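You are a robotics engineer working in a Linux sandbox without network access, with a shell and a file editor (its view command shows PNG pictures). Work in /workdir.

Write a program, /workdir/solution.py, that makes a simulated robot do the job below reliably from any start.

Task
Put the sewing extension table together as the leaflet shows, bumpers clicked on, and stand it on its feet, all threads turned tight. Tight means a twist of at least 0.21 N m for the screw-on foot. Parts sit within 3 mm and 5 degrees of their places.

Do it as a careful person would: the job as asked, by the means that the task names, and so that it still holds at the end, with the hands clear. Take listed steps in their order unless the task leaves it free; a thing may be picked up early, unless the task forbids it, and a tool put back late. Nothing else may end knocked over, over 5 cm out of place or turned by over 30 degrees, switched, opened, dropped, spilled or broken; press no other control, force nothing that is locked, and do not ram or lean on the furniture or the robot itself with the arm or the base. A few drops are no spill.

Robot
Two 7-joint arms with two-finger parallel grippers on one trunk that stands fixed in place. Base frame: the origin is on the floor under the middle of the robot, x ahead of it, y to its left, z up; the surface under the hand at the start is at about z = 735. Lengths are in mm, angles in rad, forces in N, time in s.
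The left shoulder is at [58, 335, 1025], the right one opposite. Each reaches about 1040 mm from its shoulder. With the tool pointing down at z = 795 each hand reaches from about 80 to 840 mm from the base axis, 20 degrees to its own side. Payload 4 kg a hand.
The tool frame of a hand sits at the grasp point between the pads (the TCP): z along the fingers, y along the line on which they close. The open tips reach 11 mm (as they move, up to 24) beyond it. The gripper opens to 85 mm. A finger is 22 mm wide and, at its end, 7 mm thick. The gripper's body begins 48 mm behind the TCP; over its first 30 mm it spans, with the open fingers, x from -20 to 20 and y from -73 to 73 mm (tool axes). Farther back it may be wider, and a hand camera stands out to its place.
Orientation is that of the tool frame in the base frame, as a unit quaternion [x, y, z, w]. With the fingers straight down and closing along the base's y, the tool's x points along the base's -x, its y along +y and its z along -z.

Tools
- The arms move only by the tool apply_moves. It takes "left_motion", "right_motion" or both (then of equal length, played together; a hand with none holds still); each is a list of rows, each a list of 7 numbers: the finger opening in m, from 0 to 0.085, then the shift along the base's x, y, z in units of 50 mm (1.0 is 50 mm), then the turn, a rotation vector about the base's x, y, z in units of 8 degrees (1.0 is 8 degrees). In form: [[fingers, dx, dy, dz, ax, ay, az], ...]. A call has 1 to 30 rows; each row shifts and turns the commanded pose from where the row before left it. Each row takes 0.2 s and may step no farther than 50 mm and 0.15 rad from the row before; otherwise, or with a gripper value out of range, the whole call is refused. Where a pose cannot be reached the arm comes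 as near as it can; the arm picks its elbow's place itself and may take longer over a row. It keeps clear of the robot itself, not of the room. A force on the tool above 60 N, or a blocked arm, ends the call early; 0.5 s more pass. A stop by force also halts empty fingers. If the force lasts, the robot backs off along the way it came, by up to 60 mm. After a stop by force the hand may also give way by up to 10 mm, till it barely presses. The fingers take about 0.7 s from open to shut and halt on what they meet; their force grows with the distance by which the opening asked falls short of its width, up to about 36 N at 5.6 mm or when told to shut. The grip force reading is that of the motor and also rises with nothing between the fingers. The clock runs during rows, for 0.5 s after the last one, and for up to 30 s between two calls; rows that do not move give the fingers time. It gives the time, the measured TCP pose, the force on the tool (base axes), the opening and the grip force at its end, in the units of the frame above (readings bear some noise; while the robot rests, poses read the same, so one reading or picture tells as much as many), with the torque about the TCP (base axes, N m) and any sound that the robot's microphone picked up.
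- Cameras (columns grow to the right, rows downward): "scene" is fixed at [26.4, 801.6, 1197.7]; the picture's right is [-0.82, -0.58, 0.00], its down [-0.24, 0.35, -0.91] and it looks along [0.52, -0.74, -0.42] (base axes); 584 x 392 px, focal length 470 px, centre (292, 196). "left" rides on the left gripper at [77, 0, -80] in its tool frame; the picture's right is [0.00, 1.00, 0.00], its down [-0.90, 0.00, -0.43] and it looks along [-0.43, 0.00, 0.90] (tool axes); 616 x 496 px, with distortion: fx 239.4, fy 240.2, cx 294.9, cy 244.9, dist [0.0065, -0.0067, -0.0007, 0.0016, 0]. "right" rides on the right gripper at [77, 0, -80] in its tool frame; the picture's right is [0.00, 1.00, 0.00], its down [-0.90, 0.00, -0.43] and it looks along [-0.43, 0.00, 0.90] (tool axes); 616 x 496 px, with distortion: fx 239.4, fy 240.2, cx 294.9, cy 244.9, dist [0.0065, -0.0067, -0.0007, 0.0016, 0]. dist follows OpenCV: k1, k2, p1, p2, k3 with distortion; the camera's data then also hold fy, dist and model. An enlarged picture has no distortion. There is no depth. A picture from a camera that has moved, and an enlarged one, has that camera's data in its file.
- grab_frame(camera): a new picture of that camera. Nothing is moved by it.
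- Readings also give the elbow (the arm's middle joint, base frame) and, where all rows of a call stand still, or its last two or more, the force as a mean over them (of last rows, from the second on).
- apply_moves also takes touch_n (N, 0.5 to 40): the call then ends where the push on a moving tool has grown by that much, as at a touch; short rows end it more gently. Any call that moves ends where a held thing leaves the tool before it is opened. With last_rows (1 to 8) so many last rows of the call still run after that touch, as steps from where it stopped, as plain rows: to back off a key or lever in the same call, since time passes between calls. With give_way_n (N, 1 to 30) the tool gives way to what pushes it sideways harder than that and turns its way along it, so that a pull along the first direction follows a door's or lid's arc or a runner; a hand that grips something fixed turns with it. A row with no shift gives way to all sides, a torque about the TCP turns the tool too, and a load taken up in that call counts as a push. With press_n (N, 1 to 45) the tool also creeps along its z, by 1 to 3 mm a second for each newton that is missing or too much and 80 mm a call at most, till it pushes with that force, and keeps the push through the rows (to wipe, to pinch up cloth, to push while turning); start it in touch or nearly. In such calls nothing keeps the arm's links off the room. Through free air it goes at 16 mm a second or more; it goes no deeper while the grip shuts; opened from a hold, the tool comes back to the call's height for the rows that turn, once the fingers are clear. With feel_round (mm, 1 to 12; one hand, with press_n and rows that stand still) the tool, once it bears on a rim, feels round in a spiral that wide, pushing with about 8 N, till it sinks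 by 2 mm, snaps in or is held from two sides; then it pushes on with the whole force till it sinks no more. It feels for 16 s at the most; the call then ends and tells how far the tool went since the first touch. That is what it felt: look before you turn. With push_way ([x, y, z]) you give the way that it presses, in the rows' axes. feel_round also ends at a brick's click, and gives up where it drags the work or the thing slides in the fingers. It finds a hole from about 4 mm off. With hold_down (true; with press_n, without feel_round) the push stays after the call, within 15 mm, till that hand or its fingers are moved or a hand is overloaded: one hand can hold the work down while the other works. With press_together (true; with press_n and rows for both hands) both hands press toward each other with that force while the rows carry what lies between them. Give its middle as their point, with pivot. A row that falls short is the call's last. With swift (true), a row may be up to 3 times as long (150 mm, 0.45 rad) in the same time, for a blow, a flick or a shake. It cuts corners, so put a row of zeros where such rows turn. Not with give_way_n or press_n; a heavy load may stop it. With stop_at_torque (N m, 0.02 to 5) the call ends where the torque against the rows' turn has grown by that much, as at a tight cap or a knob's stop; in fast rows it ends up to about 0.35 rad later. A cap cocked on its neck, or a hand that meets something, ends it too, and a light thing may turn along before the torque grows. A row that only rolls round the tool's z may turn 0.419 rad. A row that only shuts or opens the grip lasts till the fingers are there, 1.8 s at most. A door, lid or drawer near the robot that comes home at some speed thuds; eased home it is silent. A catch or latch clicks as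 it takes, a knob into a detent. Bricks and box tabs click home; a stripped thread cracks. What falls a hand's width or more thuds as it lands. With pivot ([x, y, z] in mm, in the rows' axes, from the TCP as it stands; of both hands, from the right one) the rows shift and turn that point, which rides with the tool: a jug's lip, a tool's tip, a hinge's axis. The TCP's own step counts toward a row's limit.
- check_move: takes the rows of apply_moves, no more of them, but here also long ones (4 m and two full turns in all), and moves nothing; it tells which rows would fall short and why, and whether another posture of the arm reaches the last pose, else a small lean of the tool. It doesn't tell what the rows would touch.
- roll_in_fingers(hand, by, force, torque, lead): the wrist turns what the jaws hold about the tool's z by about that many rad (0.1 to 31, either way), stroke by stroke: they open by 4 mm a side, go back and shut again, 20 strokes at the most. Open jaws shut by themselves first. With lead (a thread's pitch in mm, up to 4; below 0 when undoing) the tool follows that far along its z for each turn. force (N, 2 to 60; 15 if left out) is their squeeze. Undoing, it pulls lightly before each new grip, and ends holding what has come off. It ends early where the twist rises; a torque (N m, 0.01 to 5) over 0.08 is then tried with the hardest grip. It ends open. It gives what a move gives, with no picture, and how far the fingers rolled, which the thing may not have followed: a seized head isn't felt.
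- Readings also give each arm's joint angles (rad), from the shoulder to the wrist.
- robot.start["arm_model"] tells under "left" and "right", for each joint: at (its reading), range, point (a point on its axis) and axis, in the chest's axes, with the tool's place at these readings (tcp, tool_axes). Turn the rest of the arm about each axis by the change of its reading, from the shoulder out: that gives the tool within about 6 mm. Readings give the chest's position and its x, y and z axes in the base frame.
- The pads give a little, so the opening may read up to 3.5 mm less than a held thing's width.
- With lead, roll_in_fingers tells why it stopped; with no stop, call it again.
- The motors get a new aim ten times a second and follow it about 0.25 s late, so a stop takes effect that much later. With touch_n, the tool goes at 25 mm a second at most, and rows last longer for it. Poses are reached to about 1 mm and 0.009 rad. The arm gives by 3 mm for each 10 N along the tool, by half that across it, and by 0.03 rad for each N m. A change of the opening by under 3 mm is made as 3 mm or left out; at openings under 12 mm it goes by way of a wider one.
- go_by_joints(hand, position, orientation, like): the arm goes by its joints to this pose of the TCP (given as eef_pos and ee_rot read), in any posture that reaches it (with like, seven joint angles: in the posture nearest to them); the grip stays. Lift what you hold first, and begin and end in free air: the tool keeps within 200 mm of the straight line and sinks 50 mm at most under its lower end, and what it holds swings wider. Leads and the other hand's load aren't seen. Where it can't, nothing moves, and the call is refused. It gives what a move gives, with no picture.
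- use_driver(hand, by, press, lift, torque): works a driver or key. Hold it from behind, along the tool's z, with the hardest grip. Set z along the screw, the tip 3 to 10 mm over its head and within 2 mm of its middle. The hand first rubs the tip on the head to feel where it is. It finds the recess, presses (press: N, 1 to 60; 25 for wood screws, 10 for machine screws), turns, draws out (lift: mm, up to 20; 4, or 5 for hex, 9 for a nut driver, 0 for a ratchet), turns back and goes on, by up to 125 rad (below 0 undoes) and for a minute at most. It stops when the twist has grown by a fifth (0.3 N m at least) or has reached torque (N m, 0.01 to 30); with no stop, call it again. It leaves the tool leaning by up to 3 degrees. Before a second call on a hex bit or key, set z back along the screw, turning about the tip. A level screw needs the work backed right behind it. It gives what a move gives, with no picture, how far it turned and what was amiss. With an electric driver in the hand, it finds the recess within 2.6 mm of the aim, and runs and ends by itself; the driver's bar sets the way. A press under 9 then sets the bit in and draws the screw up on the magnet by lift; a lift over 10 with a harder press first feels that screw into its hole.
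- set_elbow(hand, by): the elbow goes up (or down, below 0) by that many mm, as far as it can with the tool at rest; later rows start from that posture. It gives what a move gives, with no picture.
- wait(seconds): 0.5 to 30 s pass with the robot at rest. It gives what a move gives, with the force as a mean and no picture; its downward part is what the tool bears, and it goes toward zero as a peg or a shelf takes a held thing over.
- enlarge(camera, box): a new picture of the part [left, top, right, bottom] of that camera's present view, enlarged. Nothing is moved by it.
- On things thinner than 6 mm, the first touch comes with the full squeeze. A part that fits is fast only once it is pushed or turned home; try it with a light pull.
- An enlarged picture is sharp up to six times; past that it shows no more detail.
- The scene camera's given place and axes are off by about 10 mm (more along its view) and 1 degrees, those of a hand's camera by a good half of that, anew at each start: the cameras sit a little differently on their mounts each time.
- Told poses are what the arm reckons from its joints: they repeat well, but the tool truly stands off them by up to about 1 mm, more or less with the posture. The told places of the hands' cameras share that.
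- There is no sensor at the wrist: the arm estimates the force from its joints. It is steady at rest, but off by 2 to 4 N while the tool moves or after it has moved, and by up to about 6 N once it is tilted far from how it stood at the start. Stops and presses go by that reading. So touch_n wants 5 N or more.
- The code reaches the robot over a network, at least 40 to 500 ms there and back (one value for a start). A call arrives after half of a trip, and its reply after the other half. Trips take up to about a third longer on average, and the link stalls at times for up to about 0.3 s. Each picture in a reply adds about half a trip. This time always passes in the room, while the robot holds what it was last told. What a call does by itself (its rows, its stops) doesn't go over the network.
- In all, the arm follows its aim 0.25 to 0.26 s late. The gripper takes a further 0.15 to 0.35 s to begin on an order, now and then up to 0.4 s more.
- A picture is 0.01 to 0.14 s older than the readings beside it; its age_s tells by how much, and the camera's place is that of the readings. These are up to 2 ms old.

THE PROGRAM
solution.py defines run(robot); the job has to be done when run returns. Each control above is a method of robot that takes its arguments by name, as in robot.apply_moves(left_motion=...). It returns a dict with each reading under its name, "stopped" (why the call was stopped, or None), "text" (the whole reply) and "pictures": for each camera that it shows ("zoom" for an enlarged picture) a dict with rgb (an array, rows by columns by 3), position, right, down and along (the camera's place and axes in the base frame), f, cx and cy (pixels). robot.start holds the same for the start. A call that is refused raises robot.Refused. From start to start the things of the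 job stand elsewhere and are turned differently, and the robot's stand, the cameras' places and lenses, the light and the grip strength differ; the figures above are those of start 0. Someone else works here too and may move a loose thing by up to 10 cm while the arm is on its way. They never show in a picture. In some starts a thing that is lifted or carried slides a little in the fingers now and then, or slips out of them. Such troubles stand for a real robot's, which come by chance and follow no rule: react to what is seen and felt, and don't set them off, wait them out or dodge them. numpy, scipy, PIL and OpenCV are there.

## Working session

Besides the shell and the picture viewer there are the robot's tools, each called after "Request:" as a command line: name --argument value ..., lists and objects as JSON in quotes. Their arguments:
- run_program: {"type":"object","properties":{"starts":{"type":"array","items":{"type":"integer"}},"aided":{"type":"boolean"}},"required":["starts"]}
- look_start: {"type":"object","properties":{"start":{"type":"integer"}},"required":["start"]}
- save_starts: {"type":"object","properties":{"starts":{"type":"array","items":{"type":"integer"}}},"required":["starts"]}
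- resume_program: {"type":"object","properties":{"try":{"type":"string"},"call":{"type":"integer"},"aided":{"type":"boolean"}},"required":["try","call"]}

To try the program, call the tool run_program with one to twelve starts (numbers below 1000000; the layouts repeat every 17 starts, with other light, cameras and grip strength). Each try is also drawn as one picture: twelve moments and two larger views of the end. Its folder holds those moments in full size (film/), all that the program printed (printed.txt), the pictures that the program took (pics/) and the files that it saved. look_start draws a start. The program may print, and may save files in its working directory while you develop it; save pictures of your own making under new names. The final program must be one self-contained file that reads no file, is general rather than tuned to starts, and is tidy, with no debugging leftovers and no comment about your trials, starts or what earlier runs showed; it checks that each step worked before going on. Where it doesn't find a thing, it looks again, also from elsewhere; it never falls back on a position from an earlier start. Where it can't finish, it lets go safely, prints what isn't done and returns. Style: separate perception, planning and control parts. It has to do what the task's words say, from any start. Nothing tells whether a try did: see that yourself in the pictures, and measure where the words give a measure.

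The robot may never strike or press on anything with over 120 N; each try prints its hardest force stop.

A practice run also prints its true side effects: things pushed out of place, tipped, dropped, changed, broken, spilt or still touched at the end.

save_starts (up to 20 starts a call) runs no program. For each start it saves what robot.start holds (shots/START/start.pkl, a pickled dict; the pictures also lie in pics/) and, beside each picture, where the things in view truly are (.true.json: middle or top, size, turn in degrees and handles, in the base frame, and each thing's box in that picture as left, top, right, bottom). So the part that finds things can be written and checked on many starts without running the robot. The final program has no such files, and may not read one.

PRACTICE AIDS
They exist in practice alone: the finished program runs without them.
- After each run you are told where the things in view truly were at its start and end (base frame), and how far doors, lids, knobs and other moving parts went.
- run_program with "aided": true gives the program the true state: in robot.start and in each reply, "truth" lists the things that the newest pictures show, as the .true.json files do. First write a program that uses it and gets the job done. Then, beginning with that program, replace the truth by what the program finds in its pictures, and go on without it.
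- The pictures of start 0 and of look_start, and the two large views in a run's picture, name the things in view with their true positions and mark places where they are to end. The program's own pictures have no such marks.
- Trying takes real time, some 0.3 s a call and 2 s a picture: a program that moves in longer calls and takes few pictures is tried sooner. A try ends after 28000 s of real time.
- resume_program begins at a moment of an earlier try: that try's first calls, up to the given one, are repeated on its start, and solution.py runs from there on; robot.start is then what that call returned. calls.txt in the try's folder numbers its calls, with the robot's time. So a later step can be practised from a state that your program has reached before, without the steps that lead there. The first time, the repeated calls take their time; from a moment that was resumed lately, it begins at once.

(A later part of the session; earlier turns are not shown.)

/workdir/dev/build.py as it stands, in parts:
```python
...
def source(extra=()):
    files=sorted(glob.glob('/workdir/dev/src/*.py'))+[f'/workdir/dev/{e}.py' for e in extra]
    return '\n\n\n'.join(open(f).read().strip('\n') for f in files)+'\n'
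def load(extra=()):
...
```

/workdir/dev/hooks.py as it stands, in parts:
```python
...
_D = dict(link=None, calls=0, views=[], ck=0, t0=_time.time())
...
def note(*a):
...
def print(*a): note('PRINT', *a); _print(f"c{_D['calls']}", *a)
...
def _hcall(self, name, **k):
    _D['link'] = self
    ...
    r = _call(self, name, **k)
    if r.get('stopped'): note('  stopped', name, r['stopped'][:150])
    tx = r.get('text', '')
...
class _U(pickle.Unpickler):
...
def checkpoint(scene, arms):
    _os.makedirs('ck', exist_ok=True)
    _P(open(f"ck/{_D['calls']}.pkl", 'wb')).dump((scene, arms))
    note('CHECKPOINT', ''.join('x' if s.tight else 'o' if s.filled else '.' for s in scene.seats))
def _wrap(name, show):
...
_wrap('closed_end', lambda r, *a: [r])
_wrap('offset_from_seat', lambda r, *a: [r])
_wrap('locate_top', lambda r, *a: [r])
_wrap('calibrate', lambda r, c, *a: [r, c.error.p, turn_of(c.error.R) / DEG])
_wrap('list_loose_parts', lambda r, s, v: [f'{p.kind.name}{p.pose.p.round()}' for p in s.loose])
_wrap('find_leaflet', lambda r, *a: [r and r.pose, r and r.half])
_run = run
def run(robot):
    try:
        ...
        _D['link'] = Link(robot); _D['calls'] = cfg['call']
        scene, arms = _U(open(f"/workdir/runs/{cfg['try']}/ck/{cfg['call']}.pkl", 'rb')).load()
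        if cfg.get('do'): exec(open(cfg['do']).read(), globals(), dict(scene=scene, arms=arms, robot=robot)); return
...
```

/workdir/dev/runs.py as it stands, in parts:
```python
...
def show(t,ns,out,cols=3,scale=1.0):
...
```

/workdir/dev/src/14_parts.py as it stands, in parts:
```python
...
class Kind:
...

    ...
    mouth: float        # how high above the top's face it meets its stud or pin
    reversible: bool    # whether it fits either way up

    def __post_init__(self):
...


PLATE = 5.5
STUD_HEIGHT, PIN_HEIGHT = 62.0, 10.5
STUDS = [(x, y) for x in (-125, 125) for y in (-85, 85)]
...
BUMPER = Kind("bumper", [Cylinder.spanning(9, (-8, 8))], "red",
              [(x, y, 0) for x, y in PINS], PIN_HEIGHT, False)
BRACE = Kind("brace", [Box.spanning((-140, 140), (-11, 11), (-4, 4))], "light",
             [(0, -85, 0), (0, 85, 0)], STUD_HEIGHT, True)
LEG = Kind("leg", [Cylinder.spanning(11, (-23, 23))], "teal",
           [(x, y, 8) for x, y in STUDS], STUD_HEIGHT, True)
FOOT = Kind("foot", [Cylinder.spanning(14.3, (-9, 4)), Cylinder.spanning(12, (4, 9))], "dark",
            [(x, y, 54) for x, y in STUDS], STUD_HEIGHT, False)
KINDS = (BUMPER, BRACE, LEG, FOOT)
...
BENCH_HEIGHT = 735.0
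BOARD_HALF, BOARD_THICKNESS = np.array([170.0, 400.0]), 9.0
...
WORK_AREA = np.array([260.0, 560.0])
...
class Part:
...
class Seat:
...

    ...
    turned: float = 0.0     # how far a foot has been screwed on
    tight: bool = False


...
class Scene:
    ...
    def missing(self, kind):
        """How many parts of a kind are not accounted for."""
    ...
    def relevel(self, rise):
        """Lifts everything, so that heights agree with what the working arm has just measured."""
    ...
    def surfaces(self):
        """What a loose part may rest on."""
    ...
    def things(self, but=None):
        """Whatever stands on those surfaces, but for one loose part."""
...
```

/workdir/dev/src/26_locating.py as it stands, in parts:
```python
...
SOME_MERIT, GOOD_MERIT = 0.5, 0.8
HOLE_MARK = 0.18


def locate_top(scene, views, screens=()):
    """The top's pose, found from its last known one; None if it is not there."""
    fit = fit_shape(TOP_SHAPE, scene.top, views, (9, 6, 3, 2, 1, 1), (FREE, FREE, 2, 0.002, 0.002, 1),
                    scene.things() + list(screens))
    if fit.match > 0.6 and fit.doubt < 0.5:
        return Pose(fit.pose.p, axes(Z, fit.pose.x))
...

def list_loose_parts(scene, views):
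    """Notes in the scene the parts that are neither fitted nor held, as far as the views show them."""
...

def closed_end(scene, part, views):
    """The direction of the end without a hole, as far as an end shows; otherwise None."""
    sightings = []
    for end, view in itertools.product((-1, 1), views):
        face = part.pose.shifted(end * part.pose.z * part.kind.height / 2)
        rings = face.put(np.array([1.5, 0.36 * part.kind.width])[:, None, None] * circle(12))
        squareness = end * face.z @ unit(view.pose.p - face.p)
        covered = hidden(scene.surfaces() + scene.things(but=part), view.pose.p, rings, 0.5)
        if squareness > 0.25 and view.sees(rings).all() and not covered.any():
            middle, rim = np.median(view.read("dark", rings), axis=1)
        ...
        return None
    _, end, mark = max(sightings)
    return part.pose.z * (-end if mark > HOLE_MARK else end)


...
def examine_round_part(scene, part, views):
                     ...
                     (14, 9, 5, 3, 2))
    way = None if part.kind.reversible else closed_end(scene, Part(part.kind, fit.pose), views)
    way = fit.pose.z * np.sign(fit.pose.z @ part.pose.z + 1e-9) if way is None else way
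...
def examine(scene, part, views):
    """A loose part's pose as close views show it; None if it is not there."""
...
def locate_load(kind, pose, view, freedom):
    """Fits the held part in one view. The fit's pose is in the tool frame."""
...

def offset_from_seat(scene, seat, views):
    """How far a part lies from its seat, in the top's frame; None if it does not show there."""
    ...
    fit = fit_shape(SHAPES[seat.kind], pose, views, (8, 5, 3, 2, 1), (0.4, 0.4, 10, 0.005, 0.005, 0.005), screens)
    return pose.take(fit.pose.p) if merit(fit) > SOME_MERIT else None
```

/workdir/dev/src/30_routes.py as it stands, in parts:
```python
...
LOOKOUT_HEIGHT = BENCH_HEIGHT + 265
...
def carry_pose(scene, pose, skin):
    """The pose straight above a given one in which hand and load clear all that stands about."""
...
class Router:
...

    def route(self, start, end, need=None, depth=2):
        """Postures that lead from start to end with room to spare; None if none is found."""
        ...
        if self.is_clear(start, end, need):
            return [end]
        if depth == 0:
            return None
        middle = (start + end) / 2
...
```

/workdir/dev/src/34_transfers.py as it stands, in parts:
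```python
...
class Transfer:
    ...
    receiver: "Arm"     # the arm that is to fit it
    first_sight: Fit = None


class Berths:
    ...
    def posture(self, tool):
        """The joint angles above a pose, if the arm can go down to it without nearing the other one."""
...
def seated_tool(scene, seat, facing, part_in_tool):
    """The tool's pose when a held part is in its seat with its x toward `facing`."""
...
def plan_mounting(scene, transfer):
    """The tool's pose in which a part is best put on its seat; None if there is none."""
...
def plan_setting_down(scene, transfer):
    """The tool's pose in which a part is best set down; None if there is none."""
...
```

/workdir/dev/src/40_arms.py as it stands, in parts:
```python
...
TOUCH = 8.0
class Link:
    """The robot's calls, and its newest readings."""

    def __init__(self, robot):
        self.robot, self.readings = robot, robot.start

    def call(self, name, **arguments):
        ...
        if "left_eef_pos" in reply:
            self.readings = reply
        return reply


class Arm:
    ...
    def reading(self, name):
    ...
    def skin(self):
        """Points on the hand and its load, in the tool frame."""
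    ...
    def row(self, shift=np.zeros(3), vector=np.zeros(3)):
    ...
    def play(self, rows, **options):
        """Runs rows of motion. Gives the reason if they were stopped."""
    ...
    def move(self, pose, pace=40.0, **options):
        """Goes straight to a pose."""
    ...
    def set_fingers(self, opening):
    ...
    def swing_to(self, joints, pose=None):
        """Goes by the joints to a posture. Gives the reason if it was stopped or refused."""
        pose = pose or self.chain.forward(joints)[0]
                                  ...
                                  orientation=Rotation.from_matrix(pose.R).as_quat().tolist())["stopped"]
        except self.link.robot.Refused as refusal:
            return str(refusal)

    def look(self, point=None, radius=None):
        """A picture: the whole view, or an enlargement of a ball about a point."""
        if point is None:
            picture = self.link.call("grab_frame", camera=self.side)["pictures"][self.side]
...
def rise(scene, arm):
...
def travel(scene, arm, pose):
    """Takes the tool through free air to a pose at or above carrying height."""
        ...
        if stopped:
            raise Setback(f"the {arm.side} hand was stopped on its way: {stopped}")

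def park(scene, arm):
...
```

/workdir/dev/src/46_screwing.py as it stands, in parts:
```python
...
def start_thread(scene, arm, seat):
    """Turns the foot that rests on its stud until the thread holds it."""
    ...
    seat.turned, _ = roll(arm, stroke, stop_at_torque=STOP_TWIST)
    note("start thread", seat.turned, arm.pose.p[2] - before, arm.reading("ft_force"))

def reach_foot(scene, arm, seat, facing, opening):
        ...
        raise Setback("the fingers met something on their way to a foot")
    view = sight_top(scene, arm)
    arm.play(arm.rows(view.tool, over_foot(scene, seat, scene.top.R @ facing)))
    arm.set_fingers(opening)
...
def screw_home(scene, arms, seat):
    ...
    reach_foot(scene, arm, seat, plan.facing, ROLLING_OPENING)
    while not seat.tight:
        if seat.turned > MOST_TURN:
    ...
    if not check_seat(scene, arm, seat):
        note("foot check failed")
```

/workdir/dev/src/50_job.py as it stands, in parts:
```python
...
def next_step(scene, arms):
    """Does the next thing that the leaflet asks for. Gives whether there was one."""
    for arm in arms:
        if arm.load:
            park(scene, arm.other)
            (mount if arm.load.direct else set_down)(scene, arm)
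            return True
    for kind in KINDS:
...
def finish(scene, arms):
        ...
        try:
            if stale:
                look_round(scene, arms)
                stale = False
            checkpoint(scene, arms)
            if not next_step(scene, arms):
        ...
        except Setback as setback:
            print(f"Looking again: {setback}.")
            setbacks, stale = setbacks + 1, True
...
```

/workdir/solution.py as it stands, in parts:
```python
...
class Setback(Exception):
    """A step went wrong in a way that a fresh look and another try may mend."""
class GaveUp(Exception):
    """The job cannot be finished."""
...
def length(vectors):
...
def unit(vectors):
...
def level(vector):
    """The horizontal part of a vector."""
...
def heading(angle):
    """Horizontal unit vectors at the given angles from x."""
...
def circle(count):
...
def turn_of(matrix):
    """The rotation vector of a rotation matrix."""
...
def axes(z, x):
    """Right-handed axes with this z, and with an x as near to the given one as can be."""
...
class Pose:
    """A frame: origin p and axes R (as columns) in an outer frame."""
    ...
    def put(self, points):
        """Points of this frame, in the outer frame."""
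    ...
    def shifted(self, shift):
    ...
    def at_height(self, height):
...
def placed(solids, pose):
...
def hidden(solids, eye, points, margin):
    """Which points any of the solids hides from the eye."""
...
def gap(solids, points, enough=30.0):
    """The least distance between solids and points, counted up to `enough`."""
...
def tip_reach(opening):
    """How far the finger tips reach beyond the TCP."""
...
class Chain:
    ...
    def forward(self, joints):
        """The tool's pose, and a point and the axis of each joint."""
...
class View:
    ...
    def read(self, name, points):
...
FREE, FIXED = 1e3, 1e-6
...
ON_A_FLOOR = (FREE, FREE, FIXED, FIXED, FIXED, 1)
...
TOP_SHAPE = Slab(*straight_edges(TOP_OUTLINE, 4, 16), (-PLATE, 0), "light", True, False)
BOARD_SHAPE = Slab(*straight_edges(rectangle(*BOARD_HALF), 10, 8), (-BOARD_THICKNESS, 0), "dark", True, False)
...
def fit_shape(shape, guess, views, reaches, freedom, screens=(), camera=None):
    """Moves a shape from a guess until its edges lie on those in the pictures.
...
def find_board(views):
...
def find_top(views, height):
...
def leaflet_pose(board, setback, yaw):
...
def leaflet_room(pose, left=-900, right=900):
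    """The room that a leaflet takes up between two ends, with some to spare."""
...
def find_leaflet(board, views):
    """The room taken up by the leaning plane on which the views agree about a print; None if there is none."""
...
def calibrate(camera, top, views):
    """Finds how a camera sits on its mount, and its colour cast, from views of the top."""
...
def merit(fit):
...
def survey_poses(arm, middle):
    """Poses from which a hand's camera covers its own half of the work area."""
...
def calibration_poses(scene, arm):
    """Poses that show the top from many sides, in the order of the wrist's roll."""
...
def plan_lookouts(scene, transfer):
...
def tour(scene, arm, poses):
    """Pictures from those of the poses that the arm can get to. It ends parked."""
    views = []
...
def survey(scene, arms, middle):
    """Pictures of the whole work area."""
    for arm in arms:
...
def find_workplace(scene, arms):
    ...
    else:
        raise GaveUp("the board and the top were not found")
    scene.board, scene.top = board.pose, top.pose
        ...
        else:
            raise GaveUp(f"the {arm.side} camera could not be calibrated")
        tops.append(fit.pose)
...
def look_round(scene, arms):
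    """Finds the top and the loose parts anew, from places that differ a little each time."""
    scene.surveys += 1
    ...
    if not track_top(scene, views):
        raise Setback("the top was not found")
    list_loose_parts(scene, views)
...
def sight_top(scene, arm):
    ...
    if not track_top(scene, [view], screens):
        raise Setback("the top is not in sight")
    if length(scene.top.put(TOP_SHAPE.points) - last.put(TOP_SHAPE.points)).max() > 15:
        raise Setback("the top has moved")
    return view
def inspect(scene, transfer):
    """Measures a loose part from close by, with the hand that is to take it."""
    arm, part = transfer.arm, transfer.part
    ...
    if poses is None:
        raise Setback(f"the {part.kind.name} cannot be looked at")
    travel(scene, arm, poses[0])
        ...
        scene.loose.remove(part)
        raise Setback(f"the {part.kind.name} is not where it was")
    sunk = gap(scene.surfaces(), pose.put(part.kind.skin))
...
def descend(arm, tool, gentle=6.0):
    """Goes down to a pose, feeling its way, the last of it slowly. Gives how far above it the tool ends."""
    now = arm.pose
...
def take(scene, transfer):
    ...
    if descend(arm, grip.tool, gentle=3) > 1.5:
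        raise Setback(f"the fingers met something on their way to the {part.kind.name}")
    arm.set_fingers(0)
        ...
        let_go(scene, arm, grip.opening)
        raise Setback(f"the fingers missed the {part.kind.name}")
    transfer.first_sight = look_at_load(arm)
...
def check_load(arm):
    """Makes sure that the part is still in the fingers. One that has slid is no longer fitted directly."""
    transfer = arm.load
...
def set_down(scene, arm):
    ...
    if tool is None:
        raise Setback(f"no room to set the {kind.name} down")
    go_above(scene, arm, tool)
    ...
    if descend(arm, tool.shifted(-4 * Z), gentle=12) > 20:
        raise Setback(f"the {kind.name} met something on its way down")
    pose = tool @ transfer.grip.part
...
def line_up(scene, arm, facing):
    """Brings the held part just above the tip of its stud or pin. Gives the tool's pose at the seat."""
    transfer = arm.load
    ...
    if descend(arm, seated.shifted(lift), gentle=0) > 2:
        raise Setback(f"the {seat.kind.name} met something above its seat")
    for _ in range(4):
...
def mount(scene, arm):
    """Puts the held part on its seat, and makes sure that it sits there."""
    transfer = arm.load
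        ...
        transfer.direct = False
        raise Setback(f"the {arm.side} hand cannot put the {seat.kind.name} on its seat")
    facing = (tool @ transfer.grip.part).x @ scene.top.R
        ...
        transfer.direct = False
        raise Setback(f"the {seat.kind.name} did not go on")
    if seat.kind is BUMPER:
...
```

```bash
cd /workdir; python3 - <<'EOF'
import re
def sub(f,a,b,n=1):
    p='/workdir/dev/src/'+f; s=open(p).read(); assert s.count(a)>=1,(f,a); open(p,'w').write(s.replace(a,b,n))
# routes
sub('30_routes.py','''    def route(self, start, end, need=None, depth=2):''','''    def stages(self, start, end, stray=100.0):
        """Splits a swing into stages in which the tool keeps near a straight line."""
        path = np.array([self.arm.chain.forward(joints)[0].p for joints in np.linspace(start, end, 7)])
        sag = path[[0, -1], 2].min() - path[:, 2].min()
        if max(length(path - np.linspace(path[0], path[-1], 7)).max(), 4 * sag) < stray:
            return [end]
        middle = (start + end) / 2
        return self.stages(start, middle, stray) + self.stages(middle, end, stray)

    def route(self, start, end, need=None, depth=2):''')
sub('30_routes.py','''need):
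            return [end]
        if depth''','''need):
            return self.stages(start, end)
        if depth''')
# arms
sub('40_arms.py','''    """The robot's calls, and its newest readings."""

    def __init__(self, robot):
        self.robot, self.readings = robot, robot.start
''','''    """The robot's calls, its newest readings and what it has heard."""

    def __init__(self, robot):
        self.robot, self.readings, self.sounds = robot, robot.start, []
''')
sub('40_arms.py','''            self.readings = reply
        return reply
''','''            self.readings = reply
        self.sounds += [line for line in reply["text"].splitlines() if line.startswith("heard")]
        return reply
''')
sub('40_arms.py','''        """Goes by the joints to a posture. Gives the reason if it was stopped or refused."""''','''        """Goes by the joints to a posture, or else straight to its pose. Gives the reason if it was stopped."""''')
sub('40_arms.py','''        except self.link.robot.Refused as refusal:
            return str(refusal)
''','''        except self.link.robot.Refused as refusal:
            note("REFUSED", self.joints, joints, str(refusal))
            if abs(joints - self.joints).max() < 0.3:
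                return self.move(pose)
            return self.swing_to((self.joints + joints) / 2) or self.swing_to(joints, pose)
''')
# locating
sub('26_locating.py','''def locate_top(scene, views, screens=()):
    """The top's pose, found from its last known one; None if it is not there."""
    fit = fit_shape(TOP_SHAPE, scene.top, views, (9, 6, 3, 2, 1, 1), (FREE, FREE, 2, 0.002, 0.002, 1),
                    scene.things() + list(screens))
    if fit.match > 0.6 and fit.doubt < 0.5:''','''def locate_top(scene, views, screens=(), leeway=FREE):
    """The top's pose, found from its last known one; None if the views do not show it there."""
    fit = fit_shape(TOP_SHAPE, scene.top, views, (9, 6, 3, 2, 1, 1), (leeway, leeway, 0.6, FIXED, FIXED, leeway / 200),
                    scene.things() + list(screens))
    note("top", fit)
    if fit.match > 0.6 and fit.count > 25 and fit.doubt < 0.8:''')
sub('26_locating.py','''def closed_end(scene, part, views):
    """The direction of the end without a hole, as far as an end shows; otherwise None."""
    sightings = []
    for end, view in itertools.product((-1, 1), views):
        face = part.pose.shifted(end * part.pose.z * part.kind.height / 2)
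        rings = face.put(np.array([1.5, 0.36 * part.kind.width])[:, None, None] * circle(12))
        squareness = end * face.z @ unit(view.pose.p - face.p)
        covered = hidden(scene.surfaces() + scene.things(but=part), view.pose.p, rings, 0.5)
''','''def closed_end(kind, pose, views, screens):
    """The direction of a part's end without a hole, as far as an end shows; otherwise None."""
    sightings = []
    for end, view in itertools.product((-1, 1), views):
        face = pose.shifted(end * pose.z * kind.height / 2)
        rings = face.put(np.array([1.5, 0.36 * kind.width])[:, None, None] * circle(12))
        squareness = end * face.z @ unit(view.pose.p - face.p)
        covered = hidden(screens, view.pose.p, rings, 0.5)
''')
sub('26_locating.py','''    _, end, mark = max(sightings)
    return part.pose.z *''','''    _, end, mark = max(sightings)
    note("ends", np.array(sightings).ravel())
    return pose.z *''')
sub('26_locating.py','closed_end(scene, Part(part.kind, fit.pose), views)','closed_end(part.kind, fit.pose, views, screens + scene.surfaces())')
sub('26_locating.py','''def offset_from_seat(''','''def apparent_shift(kind, camera, before, after):
    """How far a held part has moved between two poses, across the line of sight of the hand's camera."""
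    eye, start, end = camera.pose(Pose()).p, before.put(kind.skin), after.put(kind.skin)
    ahead = start[:, 0] > -20
    return length(np.cross(end - start, unit(start - eye))[ahead]).max()


def offset_from_seat(''')
sub('26_locating.py','''    return pose.take(fit.pose.p) if merit(fit) > SOME_MERIT else None''','''    note("seat", seat.kind.name, fit, pose.take(fit.pose.p))
    return pose.take(fit.pose.p) if merit(fit) > SOME_MERIT else None


def is_seated(scene, seat, views):
    """Whether a part shows on its seat. One that is still to be driven home may stand higher."""
    offset = offset_from_seat(scene, seat, views)
    highest = SEAT_TOLERANCE + (0 if seat.home else seat.kind.drive)
    return offset is not None and length(level(offset)) < SEAT_TOLERANCE and -4 < offset[2] < highest''')
sub('26_locating.py','HOLE_MARK = 0.18\n','HOLE_MARK = 0.18\nSEAT_TOLERANCE = 2.8\n')
# parts
sub('14_parts.py','''    reversible: bool    # whether it fits either way up
''','''    drive: float        # how much of its way from there it may have to be pressed or screwed
    reversible: bool    # whether it fits either way up
''')
sub('14_parts.py','PINS], PIN_HEIGHT, False)','PINS], PIN_HEIGHT, 4.0, False)')
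sub('14_parts.py','(0, 85, 0)], STUD_HEIGHT, True)','(0, 85, 0)], STUD_HEIGHT, 0.0, True)')
sub('14_parts.py','8) for x, y in STUDS], STUD_HEIGHT, True)','8) for x, y in STUDS], STUD_HEIGHT, 0.0, True)')
sub('14_parts.py','54) for x, y in STUDS], STUD_HEIGHT, False)','54) for x, y in STUDS], STUD_HEIGHT, 6.0, False)')
sub('14_parts.py','    tight: bool = False\n','    home: bool = False      # whether a bumper has clicked, or a foot is tight\n')
sub('34_transfers.py','    first_sight: Fit = None\n','    first_sight: Pose = None\n    failures: int = 0\n')
s=open('dev/src/46_screwing.py').read().replace('seat.tight','seat.home'); open('dev/src/46_screwing.py','w').write(s)
s=open('dev/hooks.py').read().replace('s.tight','s.home').replace('.dump((scene, arms))','.dump((scene, arms, {k: v for k, v in _D["link"].readings.items() if k != "pictures"}))').replace('scene, arms = _U(','scene, arms, _ = _U(')
s=s.replace("_wrap('offset_from_seat', lambda r, *a: [r])\n_wrap('locate_top', lambda r, *a: [r])\n","").replace("_run = run\n","MOST_SETBACKS = 8\n_run = run\n").replace("r['stopped'][:150]","r['stopped'][:110]")
open('dev/hooks.py','w').write(s)
EOF
cat > dev/src/42_looking.py <<'EOF'
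# ======================================================================================
# Control: looking
# ======================================================================================

USUAL_MIDDLE = np.array([455.0, 75.0, LOOKOUT_HEIGHT])


def tour(scene, arm, poses):
    """Pictures from those of the poses that the arm can get to. It ends parked."""
    views = []
    for pose in poses:
        try:
            travel(scene, arm, pose)
        except Setback:
            continue
        views.append(arm.look())
    park(scene, arm)
    return views


def survey(scene, arms, middle):
    """Pictures of the whole work area."""
    for arm in arms:
        park(scene, arm)
    return [view for arm in arms for view in tour(scene, arm, survey_poses(arm, middle))]


def measure_workplace(scene, arms, middle):
    """Finds the board, the top, the leaflet and the parts, and calibrates both hand cameras on the top."""
    views = survey(scene, arms, middle)
    board, top = find_board(views), find_top(views, BENCH_HEIGHT + BOARD_THICKNESS + PLATE)
    if min(board.match, top.match) < 0.05 or np.any(abs(board.pose.take(top.pose.p)[:2]) > WORK_AREA):
        raise Setback("the board and the top were not found")
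    scene.board, scene.top = board.pose, top.pose
    scene.leaflet = leaflet_room(leaflet_pose(scene.board, 205, 0))
    tops, near_views = [], []
    for arm in arms:
        near = tour(scene, arm, calibration_poses(scene, arm))
        fit = calibrate(arm.camera, scene.top, near + [view for view in views if view.camera is arm.camera])
        if fit.match < 0.7:
            arm.camera.error = Pose()
            raise Setback(f"the {arm.side} camera could not be calibrated")
        tops.append(fit.pose)
        near_views += near
    for view in views + near_views:
        view.channels.clear()
    scene.top = Pose(np.mean([top.p for top in tops], axis=0), axes(Z, tops[-1].x))
    board = fit_shape(BOARD_SHAPE, scene.board.at_height(scene.top.p[2] - PLATE), views, (14, 8, 4, 3), ON_A_FLOOR)
    note("board", board)
    if board.match < 0.25:
        raise Setback("the board was not found")
    scene.board = board.pose
    scene.leaflet = find_leaflet(scene.board, views + near_views) or scene.leaflet
    list_loose_parts(scene, views)


def find_workplace(scene, arms):
    for shift in ((0, 0, 0), (50, 90, 30), (-40, -90, 30), (0, 0, 60)):
        try:
            return measure_workplace(scene, arms, USUAL_MIDDLE + shift)
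        except Setback as setback:
            print(f"Looking again: {setback}.")
    raise GaveUp("the workplace was not made out")


def look_round(scene, arms):
    """Finds the top and the loose parts anew, from places that differ a little each time."""
    scene.surveys += 1
    middle = scene.board.at_height(LOOKOUT_HEIGHT).p + 25 * heading(2.4 * scene.surveys) - 15 * X
    views = survey(scene, arms, middle)
    if not track_top(scene, views):
        raise Setback("the top was not found")
    list_loose_parts(scene, views)
    for seat in scene.seats:
        if not seat.filled and scene.missing(seat.kind):
            seat.filled = is_seated(scene, seat, views)


def track_top(scene, views, screens=(), leeway=FREE):
    """Brings the top's pose up to date. With any leeway, it is searched for if it is not where it was."""
    top = locate_top(scene, views, screens, leeway)
    if top is None and leeway == FREE and len(views) > 1:
        last, scene.top = scene.top, find_top(views, scene.top.p[2]).pose
        top, scene.top = locate_top(scene, views, screens), last
    if top is not None:
        scene.relevel(top.p[2] - scene.top.p[2])
        scene.top = top
    return top is not None


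def load_solids(arm, view):
    return placed(arm.load.part.kind.solids, view.tool @ arm.load.grip.part) if arm.load else []


def sight_top(scene, arm):
    """Measures the top from where the hand is and, if too little of it shows, also from farther up."""
    views, last, here = [arm.look()], scene.top, arm.pose
    if not track_top(scene, views, load_solids(arm, views[0])):
        arm.move(here.shifted(90 * Z))
        views.append(arm.look())
        arm.move(here)
        if not track_top(scene, views, load_solids(arm, views[0]) + load_solids(arm, views[1])):
            raise Setback("the top is not in sight")
    if length(scene.top.put(TOP_SHAPE.points) - last.put(TOP_SHAPE.points)).max() > 15:
        raise Setback("the top has moved")
    return views[0]


def glance_at_top(scene, arm):
    """Refines the top's pose from close by, as far as its edges show. Gives the tool's pose at that moment."""
    view = arm.look()
    track_top(scene, [view], load_solids(arm, view), leeway=0.5)
    return view.tool


def inspect(scene, transfer):
    """Measures a loose part from close by, with the hand that is to take it."""
    arm, part = transfer.arm, transfer.part
    poses, views = plan_lookouts(scene, transfer), []
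    if poses is None:
        raise Setback(f"the {part.kind.name} cannot be looked at")
    travel(scene, arm, poses[0])
    for pose in poses:
        if pose is not poses[0] and arm.move(pose):
            raise Setback(f"the {arm.side} hand was stopped on its way")
        views.append(arm.look() if part.kind is BRACE else arm.look(part.pose.p, 45))
    pose = examine(scene, part, views)
    if pose is None:
        scene.blanks.append(part.pose.p)
        scene.loose.remove(part)
        raise Setback(f"the {part.kind.name} is not where it was")
    sunk = gap(scene.surfaces(), pose.put(part.kind.skin))
    if abs(sunk) < 3:
        scene.relevel(sunk)
    part.pose = pose


def check_seat(scene, arm, seat):
    """Whether a part shows on its seat, from where the hand is or from beside that."""
    views = []
    for shift in (0, 50):
        if shift:
            arm.shift(shift * unit(level(scene.top.p - scene.top.put(seat.pose.p))))
        view = sight_top(scene, arm)
        views.append(view if seat.kind is BRACE else arm.look(scene.top.put(seat.pose.p), 40))
        if is_seated(scene, seat, views):
            return True
    return False
EOF
cat > dev/src/44_handling.py <<'EOF'
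# ======================================================================================
# Control: handling parts
# ======================================================================================

HOVER = 5.0         # between a part and the tip of its stud or pin, while it is lined up
LINED_UP = 0.6      # how far it may then be off to the side
MOST_SLIDE = {BUMPER: 1.2, BRACE: 2.5, LEG: 1.2, FOOT: 1.0}
IN_HAND = (3, 0.3, 3, 0.003, 0.1, 0.003)


def go_above(scene, arm, tool):
    above = carry_pose(scene, tool, arm.skin())
    now = arm.pose
    if length(above.p - now.p) > 40 or length(turn_of(above.R @ now.R.T)) > 0.3:
        travel(scene, arm, above)
    elif arm.move(above):
        raise Setback(f"the {arm.side} hand was stopped on its way")


def descend(arm, tool, gentle=6.0):
    """Goes down to a pose, feeling its way, the last of it slowly. Gives how far above it the tool ends."""
    now = arm.pose
    turning = tool.shifted(Z * min(gentle, max(now.p[2] - tool.p[2], 0)))
    arm.play(arm.rows(now, turning, pace=20) + arm.rows(turning, tool, pace=1.6), touch_n=TOUCH)
    return arm.pose.p[2] - tool.p[2]


def look_at_load(arm):
    """The held part's pose in the tool frame, as the hand's camera shows it."""
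    part = arm.load.grip.part
    view = arm.look() if arm.load.part.kind is BRACE else arm.look(arm.pose.put(part.p), 34)
    fit = locate_load(arm.load.part.kind, part, view, IN_HAND)
    note("in hand", fit)
    return fit.pose


def holds(arm):
    return abs(arm.opening - arm.load.grip.width + 1) < 4


def let_go(scene, arm, opening):
    arm.set_fingers(opening)
    if arm.load:
        scene.held.remove(arm.load.part.kind)
    arm.load = None


def take(scene, transfer):
    arm, part, grip = transfer.arm, transfer.part, transfer.grip
    arm.set_fingers(grip.opening)
    go_above(scene, arm, grip.tool)
    if descend(arm, grip.tool, gentle=3) > 1.5:
        raise Setback(f"the fingers met something on their way to the {part.kind.name}")
    missed_by = arm.look().tool.take(grip.tool.p)
    grip.part = grip.part.shifted(missed_by * (1, 0, 1))
    arm.set_fingers(0)
    arm.load = transfer
    scene.loose.remove(part)
    scene.held.append(part.kind)
    note("taken", missed_by, arm.opening)
    if not holds(arm):
        let_go(scene, arm, grip.opening)
        raise Setback(f"the fingers missed the {part.kind.name}")
    transfer.first_sight = look_at_load(arm)
    rise(scene, arm)


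def check_load(arm):
    """Makes sure that the part is still in the fingers. One that has slid is no longer fitted directly."""
    transfer = arm.load
    kind = transfer.part.kind
    if not holds(arm):
        raise Setback(f"the {kind.name} slipped out of the fingers")
    if transfer.direct:
        slide = apparent_shift(kind, arm.camera, transfer.first_sight, look_at_load(arm))
        note("slide", slide)
        if slide > MOST_SLIDE[kind]:
            transfer.direct = False
            raise Setback(f"the {kind.name} slid in the fingers")


def set_down(scene, arm):
    transfer = arm.load
    kind, tool = transfer.part.kind, plan_setting_down(scene, transfer)
    if tool is None:
        raise Setback(f"no room to set the {kind.name} down")
    transfer.direct = False
    go_above(scene, arm, tool)
    check_load(arm)
    if descend(arm, tool.shifted(-4 * Z), gentle=12) > 20:
        raise Setback(f"the {kind.name} met something on its way down")
    pose = tool @ transfer.grip.part
    let_go(scene, arm, transfer.grip.opening)
    if kind.reversible and abs(pose.z[2]) > 0.9:
        pose = Pose(pose.p, axes(Z, pose.x))
    scene.loose.append(Part(kind, pose))
    rise(scene, arm)


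def line_up(scene, arm, facing):
    """Brings the held part just above the tip of its stud or pin. Gives the tool's pose at the seat."""
    seat, grip = arm.load.seat, arm.load.grip
    lift = (seat.kind.mouth - seat.pose.p[2] + seat.kind.height / 2 + HOVER) * Z
    if descend(arm, seated_tool(scene, seat, scene.top.R @ facing, grip.part).shifted(lift), gentle=0) > 2:
        raise Setback(f"the {seat.kind.name} met something above its seat")
    points = grip.part.put(seat.kind.skin)
    for _ in range(4):
        tool = glance_at_top(scene, arm)
        seated = seated_tool(scene, seat, scene.top.R @ facing, grip.part)
        miss = length(level(seated.put(points) - tool.put(points))).max()
        note("line up", miss, seated.p + lift - tool.p)
        if miss < LINED_UP:
            break
        arm.play(arm.rows(tool, seated.at_height(tool.p[2])))
    return seated


def slip_on(arm, seated):
    """Lowers the held part straight down, gently at the start and at the end. Gives how far above its seat it ends."""
    heights = np.maximum(arm.pose.p[2] - seated.p[2] - np.array([0, HOVER + 5]), 3)
    rows = (arm.rows(Pose(heights[0] * Z), Pose(heights[1] * Z), pace=1.5)
            + arm.rows(Pose(heights[1] * Z), Pose(3 * Z), pace=20) + arm.rows(Pose(3 * Z), Pose(-2 * Z), pace=1.3))
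    arm.play(rows, touch_n=TOUCH)
    return arm.pose.p[2] - seated.p[2]


def mount(scene, arm):
    """Puts the held part on its seat, and makes sure that it sits there."""
    transfer = arm.load
    seat, tool = transfer.seat, plan_mounting(scene, transfer)
    if tool is None:
        transfer.direct = False
        raise Setback(f"the {arm.side} hand cannot put the {seat.kind.name} on its seat")
    facing = (tool @ transfer.grip.part).x @ scene.top.R
    go_above(scene, arm, tool)
    sight_top(scene, arm)
    seated = line_up(scene, arm, facing)
    check_load(arm)
    arm.link.sounds.clear()
    above = slip_on(arm, seated)
    note("slip on", above, arm.reading("ft_force"))
    if above > seat.kind.drive + 2 or not holds(arm):
        raise Setback(f"the {seat.kind.name} did not go on")
    if seat.kind is FOOT:
        start_thread(scene, arm, seat)
    let_go(scene, arm, transfer.grip.opening)
    seat.filled = True
    if seat.kind is BUMPER:
        click_on(scene, arm, seat)
    rise(scene, arm)
    if not check_seat(scene, arm, seat):
        seat.filled = seat.home = False
        raise Setback(f"the {seat.kind.name} does not show on its seat")


def has_clicked(arm):
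    return any("snap" in sound or "click" in sound for sound in arm.link.sounds)


def click_on(scene, arm, seat):
    """Presses the bumper under the hand with the shut fingers, harder each time, till it clicks."""
    tool = arm.pose.at_height(scene.top.p[2] + BUMPER.height + tip_reach(0))
    if not has_clicked(arm):
        arm.move(tool.shifted((BUMPER.drive + 6) * Z))
        arm.set_fingers(0)
        descend(arm, tool.shifted(-3 * Z), gentle=12)
    for force in (25, 35, 45):
        if not has_clicked(arm):
            arm.play([arm.row()] * 10, press_n=force)
            note("press", force, arm.pose.p - tool.p, arm.reading("ft_force"))
    if not has_clicked(arm):
        arm.shift(-20 * Z, pace=2)
        note("shove", arm.pose.p - tool.p, arm.reading("ft_force"))
    seat.home = has_clicked(arm)
EOF
python3 - <<'EOF'
def sub(f,a,b,n=1):
    p='/workdir/dev/src/'+f; s=open(p).read(); assert s.count(a)>=1,(f,a); open(p,'w').write(s.replace(a,b,n))
sub('46_screwing.py','''    view = sight_top(scene, arm)
    arm.play(arm.rows(view.tool, over_foot''','''    tool = glance_at_top(scene, arm)
    arm.play(arm.rows(tool, over_foot''')
sub('46_screwing.py','''        note("foot check failed")''','''        note("FOOT CHECK FAILED")''')
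sub('50_job.py','(mount if arm.load.direct else set_down)','(mount if arm.load.direct and arm.load.failures < 2 else set_down)')
sub('50_job.py','not seat.tight','not seat.home')
sub('50_job.py','''    for arm in arms:
        if not (arm.load and holds(arm)):
            let_go(scene, arm, max(arm.opening + 8, 40))
        rise(scene, arm)
''','''    arms[0].link.call("wait", seconds=1.5)
    for arm in arms:
        if arm.load and holds(arm):
            arm.load.failures += 1
        else:
            let_go(scene, arm, max(arm.opening + 8, 40))
        rise(scene, arm)
''')
sub('50_job.py','''            if stale:
''','''            if stale and all(arm.load is None or arm.load.failures % 3 == 0 for arm in arms):
''')
sub('50_job.py','''                look_round(scene, arms)
                stale = False
''','''                look_round(scene, arms)
                stale = False
''')
sub('50_job.py','print(f"Looking again: {setback}.")','print(f"Trying again: {setback}.")')
EOF
python3 dev/build.py hooks && python3 -m pyflakes solution.py 2>&1 | head
```

```text
2287 lines
python3.13: No module named pyflakes
```

```bash
cd /workdir; cat > dev/lint.py <<'EOF'
"""undefined and unused global names, long lines"""
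import ast,builtins,symtable,sys,re
src=open(sys.argv[1] if len(sys.argv)>1 else '/workdir/solution.py').read()
top=symtable.symtable(src,'s','exec'); defined={s.get_name() for s in top.get_symbols() if s.is_assigned() or s.is_imported() or s.is_namespace()}
def walk(t):
    for s in t.get_symbols():
        n=s.get_name()
        if s.is_referenced() and (s.is_global() or t is top) and n not in defined and not hasattr(builtins,n): print('UNDEFINED',n,'in',t.get_name())
        if t is not top and t.get_type()=='function' and s.is_local() and not s.is_referenced() and n not in('_','self','.0') and not any(n in [x.get_name() for x in c.get_symbols()] for c in t.get_children()): print('unused local',n,'in',t.get_name())
    for c in t.get_children(): walk(c)
walk(top)
body=src.split('# ---- development hooks')[0]
for n in sorted(defined|set(re.findall(r'def (\w+)',body))):
    if len(re.findall(r'\b'+n+r'\b',body))==1 and not n.startswith('__') and n!='run': print('unused',n)
for i,l in enumerate(body.split('\n')):
    if len(l)>120: print('long',i+1,len(l))
EOF
python3 dev/lint.py
```

```text
unused local step in skin
unused local pose in placed
unused local kind in open_seats
unused local but in things
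unused local views in find_spots
unused local stand_out in find_spots
unused local scene in find_round_parts
unused local reaches in best_of
unused local slack in upright_grips
unused local tool in upright_grips
unused local y in contact_points
unused local slack in deepest_grip
unused local corners in deepest_grip
unused local tool in lambda
unused local opening in best
unused local extra in best
unused local berths in plan_fitting
unused local berths in plan_shifting
unused local middle in survey_poses
unused local side in survey_poses
unused local middle in survey
unused local s in persistent_id
unused local s in persistent_load
unused local a in lambda
unused local s in lambda
unused local v in lambda
unused local a in lambda
unused local a in lambda
unused local r in lambda
unused local v in lambda
unused local a in lambda
unused TABLE_HEIGHT
unused checkpoint
long 849 122
long 1196 122
long 1204 122
long 1415 122
long 2106 121
```

Request:
run_program --starts '[0,4,13,9]'

```text
start 0: the program ran to its end; ended at 1040 s after 614 calls; force stops 0; side effects: ext foot0 is still touched; picture: runs/013_start0/film.png
truly, at the start (base frame, mm): extension table top middle [530.0, 50.0, 778.0], turned -90.0 degrees; table brace middle [711.0, 239.0, 745.0], turned -84.0 degrees; table brace middle [530.0, -155.0, 748.0], turned 1.0 degrees; table leg middle [555.0, 341.0, 767.0], turned 58.0 degrees; table leg middle [450.0, -229.0, 767.0], turned -110.0 degrees; table leg middle [473.0, 247.0, 767.0], turned 11.0 degrees; table leg middle [398.0, -301.0, 767.0], turned 149.0 degrees; red bumper middle [394.0, 473.0, 743.0], turned 176.0 degrees; red bumper middle [542.0, -326.0, 752.0], turned 128.0 degrees; screw-on foot middle [377.0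, 367.0, 753.0], turned 148.0 degrees; screw-on foot middle [489.0, -389.0, 744.0], turned 76.0 degrees; screw-on foot middle [672.0, 410.0, 753.0], turned 88.0 degrees; screw-on foot middle [709.0, -134.0, 750.0], turned 46.0 degrees; assembly board middle [530.0, 50.0, 739.0], turned -90.0 degrees; leaflet middle [880.0, -45.0, 868.0], turned -84.0 degrees
truly, at the end (base frame, mm): extension table top middle [531.0, 50.0, 778.0], turned -90.0 degrees; table brace middle [617.0, 50.0, 754.0], turned -90.0 degrees; table brace middle [446.0, 50.0, 754.0], turned -90.0 degrees; table leg middle [617.0, 174.0, 781.0], turned 45.0 degrees; table leg middle [616.0, -75.0, 781.0], turned -94.0 degrees; table leg middle [447.0, 175.0, 781.0], turned 69.0 degrees; table leg middle [446.0, -75.0, 781.0], turned 133.0 degrees; red bumper middle [503.0, 12.0, 758.0], turned 127.0 degrees; screw-on foot middle [446.0, 176.0, 856.0], turned -123.0 degrees; screw-on foot middle [489.0, -389.0, 744.0], turned 76.0 degrees; screw-on foot middle [616.0, 175.0, 818.0], turned -64.0 degrees; screw-on foot middle [709.0, -134.0, 749.0], turned 46.0 degrees; assembly board middle [530.0, 50.0, 739.0], turned -90.0 degrees
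c90 Trying again: the bumper did not go on.
c205 Trying again: the brace slid in the fingers.
c414 Trying again: the top is not in sight.
c421 Trying again: the top is not in sight.
c498 Trying again: the top is not in sight.
c505 Trying again: the top is not in sight.
c556 Trying again: the top is not in sight.
c563 Trying again: the top is not in sight.
c614 Trying again: the top is not in sight.
c614 Not done: too many setbacks, the last being that the top is not in sight.

start 4: the program ran to its end; ended at 994 s after 537 calls; force stops 0; side effects: ext brace0 is still touched; picture: runs/013_start4/film.png
truly, at the start (base frame, mm): extension table top middle [490.0, 94.0, 778.0], turned -91.0 degrees; table brace middle [494.0, 299.0, 748.0], turned -2.0 degrees; table brace middle [486.0, -111.0, 748.0], turned 0.0 degrees; table leg middle [545.0, 463.0, 767.0], turned -78.0 degrees; table leg middle [346.0, -24.0, 767.0], turned 142.0 degrees; table leg middle [492.0, 445.0, 767.0], turned -37.0 degrees; table leg middle [502.0, -184.0, 767.0], turned 139.0 degrees; red bumper middle [349.0, 158.0, 752.0], turned -144.0 degrees; red bumper middle [630.0, 7.0, 752.0], turned -172.0 degrees; screw-on foot middle [434.0, 541.0, 744.0], turned 73.0 degrees; screw-on foot middle [338.0, -167.0, 753.0], turned -115.0 degrees; screw-on foot middle [378.0, 431.0, 753.0], turned -134.0 degrees; screw-on foot middle [375.0, -255.0, 753.0], turned 101.0 degrees; assembly board middle [490.0, 94.0, 739.0], turned -91.0 degrees; leaflet middle [816.0, 168.0, 868.0], turned -84.0 degrees
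truly, at the end (base frame, mm): extension table top middle [491.0, 94.0, 778.0], turned -91.0 degrees; table brace middle [577.0, 92.0, 853.0], turned -91.0 degrees; table brace middle [486.0, -111.0, 748.0], turned 0.0 degrees; table leg middle [545.0, 463.0, 767.0], turned -78.0 degrees; table leg middle [347.0, -24.0, 767.0], turned 142.0 degrees; table leg middle [493.0, 445.0, 767.0], turned -37.0 degrees; table leg middle [503.0, -184.0, 767.0], turned 139.0 degrees; red bumper middle [463.0, 56.0, 758.0], turned 125.0 degrees; red bumper middle [519.0, 55.0, 758.0], turned 157.0 degrees; screw-on foot middle [434.0, 541.0, 744.0], turned 73.0 degrees; screw-on foot middle [338.0, -167.0, 753.0], turned -115.0 degrees; screw-on foot middle [378.0, 431.0, 753.0], turned -134.0 degrees; screw-on foot middle [375.0, -255.0, 753.0], turned 101.0 degrees; assembly board middle [490.0, 94.0, 739.0], turned -91.0 degrees; leaflet middle [816.0, 168.0, 868.0], turned -84.0 degrees
c117 Trying again: the bumper did not go on.
c179 Trying again: the top has moved.
c186 Trying again: the top has moved.
c247 Trying again: the brace slid in the fingers.
c305 Trying again: the brace slid in the fingers.
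c365 Trying again: the brace slid in the fingers.
c427 Trying again: the brace slid in the fingers.
c489 Trying again: the brace slid in the fingers.
c537 Trying again: the top has moved.
c537 Not done: too many setbacks, the last being that the top has moved.

start 13: the program ran to its end; ended at 1126 s after 660 calls; force stops 0; side effects: ext foot2 is still touched; picture: runs/013_start13/film.png
truly, at the start (base frame, mm): extension table top middle [596.0, 105.0, 778.0], turned 81.0 degrees; table brace middle [367.0, 467.0, 748.0], turned -87.0 degrees; table brace middle [368.0, 23.0, 748.0], turned 92.0 degrees; table leg middle [589.0, 345.0, 767.0], turned 168.0 degrees; table leg middle [586.0, -245.0, 767.0], turned 60.0 degrees; table leg middle [479.0, 522.0, 767.0], turned -98.0 degrees; table leg middle [603.0, -169.0, 767.0], turned 80.0 degrees; red bumper middle [709.0, 325.0, 744.0], turned 88.0 degrees; red bumper middle [533.0, -237.0, 752.0], turned 24.0 degrees; screw-on foot middle [377.0, 232.0, 753.0], turned -136.0 degrees; screw-on foot middle [660.0, -247.0, 753.0], turned 98.0 degrees; screw-on foot middle [669.0, 412.0, 753.0], turned 76.0 degrees; screw-on foot middle [554.0, -169.0, 753.0], turned 81.0 degrees; assembly board middle [530.0, 150.0, 739.0], turned -90.0 degrees
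truly, at the end (base frame, mm): extension table top middle [598.0, 107.0, 778.0], turned 81.0 degrees; table brace middle [515.0, 120.0, 754.0], turned -100.0 degrees; table brace middle [682.0, 93.0, 754.0], turned 81.0 degrees; table leg middle [535.0, 243.0, 781.0], turned 167.0 degrees; table leg middle [494.0, -2.0, 781.0], turned 59.0 degrees; table leg middle [703.0, 217.0, 781.0], turned -143.0 degrees; table leg middle [662.0, -30.0, 781.0], turned 140.0 degrees; red bumper middle [632.0, 140.0, 758.0], turned 82.0 degrees; red bumper middle [577.0, 149.0, 758.0], turned -97.0 degrees; screw-on foot middle [377.0, 232.0, 753.0], turned -136.0 degrees; screw-on foot middle [660.0, -247.0, 753.0], turned 98.0 degrees; screw-on foot middle [535.0, 245.0, 857.0], turned -164.0 degrees; screw-on foot middle [554.0, -169.0, 753.0], turned 81.0 degrees; assembly board middle [530.0, 150.0, 739.0], turned -90.0 degrees; leaflet middle [908.0, 167.0, 868.0], turned -101.0 degrees
c202 Trying again: the bumper did not go on.
c213 Trying again: the bumper did not go on.
c295 Trying again: the brace slid in the fingers.
c345 Trying again: the brace slid in the fingers.
c549 Trying again: the top is not in sight.
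c556 Trying again: the top is not in sight.
c604 Trying again: the top is not in sight.
c611 Trying again: the top is not in sight.
c660 Trying again: the top is not in sight.
c660 Not done: too many setbacks, the last being that the top is not in sight.

start 9: the program ran to its end; ended at 1380 s after 748 calls; force stops 0; side effects: ext foot1 is still touched; picture: runs/013_start9/film.png
truly, at the start (base frame, mm): extension table top middle [391.0, 140.0, 778.0], turned -88.0 degrees; table brace middle [253.0, 468.0, 748.0], turned -86.0 degrees; table brace middle [397.0, -65.0, 748.0], turned 3.0 degrees; table leg middle [466.0, 538.0, 767.0], turned 48.0 degrees; table leg middle [530.0, 109.0, 767.0], turned 155.0 degrees; table leg middle [580.0, 522.0, 745.0], turned 87.0 degrees; table leg middle [529.0, 14.0, 767.0], turned 180.0 degrees; red bumper middle [221.0, 215.0, 752.0], turned 74.0 degrees; red bumper middle [346.0, -321.0, 743.0], turned 16.0 degrees; screw-on foot middle [548.0, 473.0, 753.0], turned -87.0 degrees; screw-on foot middle [333.0, -207.0, 753.0], turned 67.0 degrees; screw-on foot middle [482.0, 402.0, 753.0], turned 64.0 degrees; screw-on foot middle [525.0, -125.0, 753.0], turned -96.0 degrees; assembly board middle [391.0, 140.0, 739.0], turned -88.0 degrees; leaflet middle [720.0, 74.0, 868.0], turned -81.0 degrees; short slat middle [535.0, 906.0, 765.0], turned 0.0 degrees
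truly, at the end (base frame, mm): extension table top middle [390.0, 142.0, 778.0], turned -89.0 degrees; table brace middle [475.0, 143.0, 754.0], turned -89.0 degrees; table brace middle [306.0, 140.0, 754.0], turned -89.0 degrees; table leg middle [478.0, 18.0, 781.0], turned -44.0 degrees; table leg middle [473.0, 268.0, 781.0], turned 69.0 degrees; table leg middle [304.0, 265.0, 781.0], turned -85.0 degrees; table leg middle [307.0, 15.0, 781.0], turned 150.0 degrees; red bumper middle [363.0, 103.0, 758.0], turned 89.0 degrees; red bumper middle [419.0, 104.0, 758.0], turned 150.0 degrees; screw-on foot middle [473.0, 268.0, 818.0], turned -144.0 degrees; screw-on foot middle [307.0, 15.0, 857.0], turned 100.0 degrees; screw-on foot middle [478.0, 19.0, 819.0], turned -40.0 degrees; screw-on foot middle [303.0, 265.0, 818.0], turned 114.0 degrees; assembly board middle [391.0, 141.0, 739.0], turned -88.0 degrees; leaflet middle [720.0, 74.0, 868.0], turned -81.0 degrees
c180 Trying again: the brace slid in the fingers.
c383 Trying again: the leg slipped out of the fingers.
c439 Trying again: the leg did not go on.
c455 Trying again: the leg did not go on.
c599 Trying again: the foot slid in the fingers.
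c684 Trying again: the top is not in sight.
c691 Trying again: the top is not in sight.
c741 Trying again: the top is not in sight.
c748 Trying again: the top is not in sight.
c748 Not done: too many setbacks, the last being that the top is not in sight.
```

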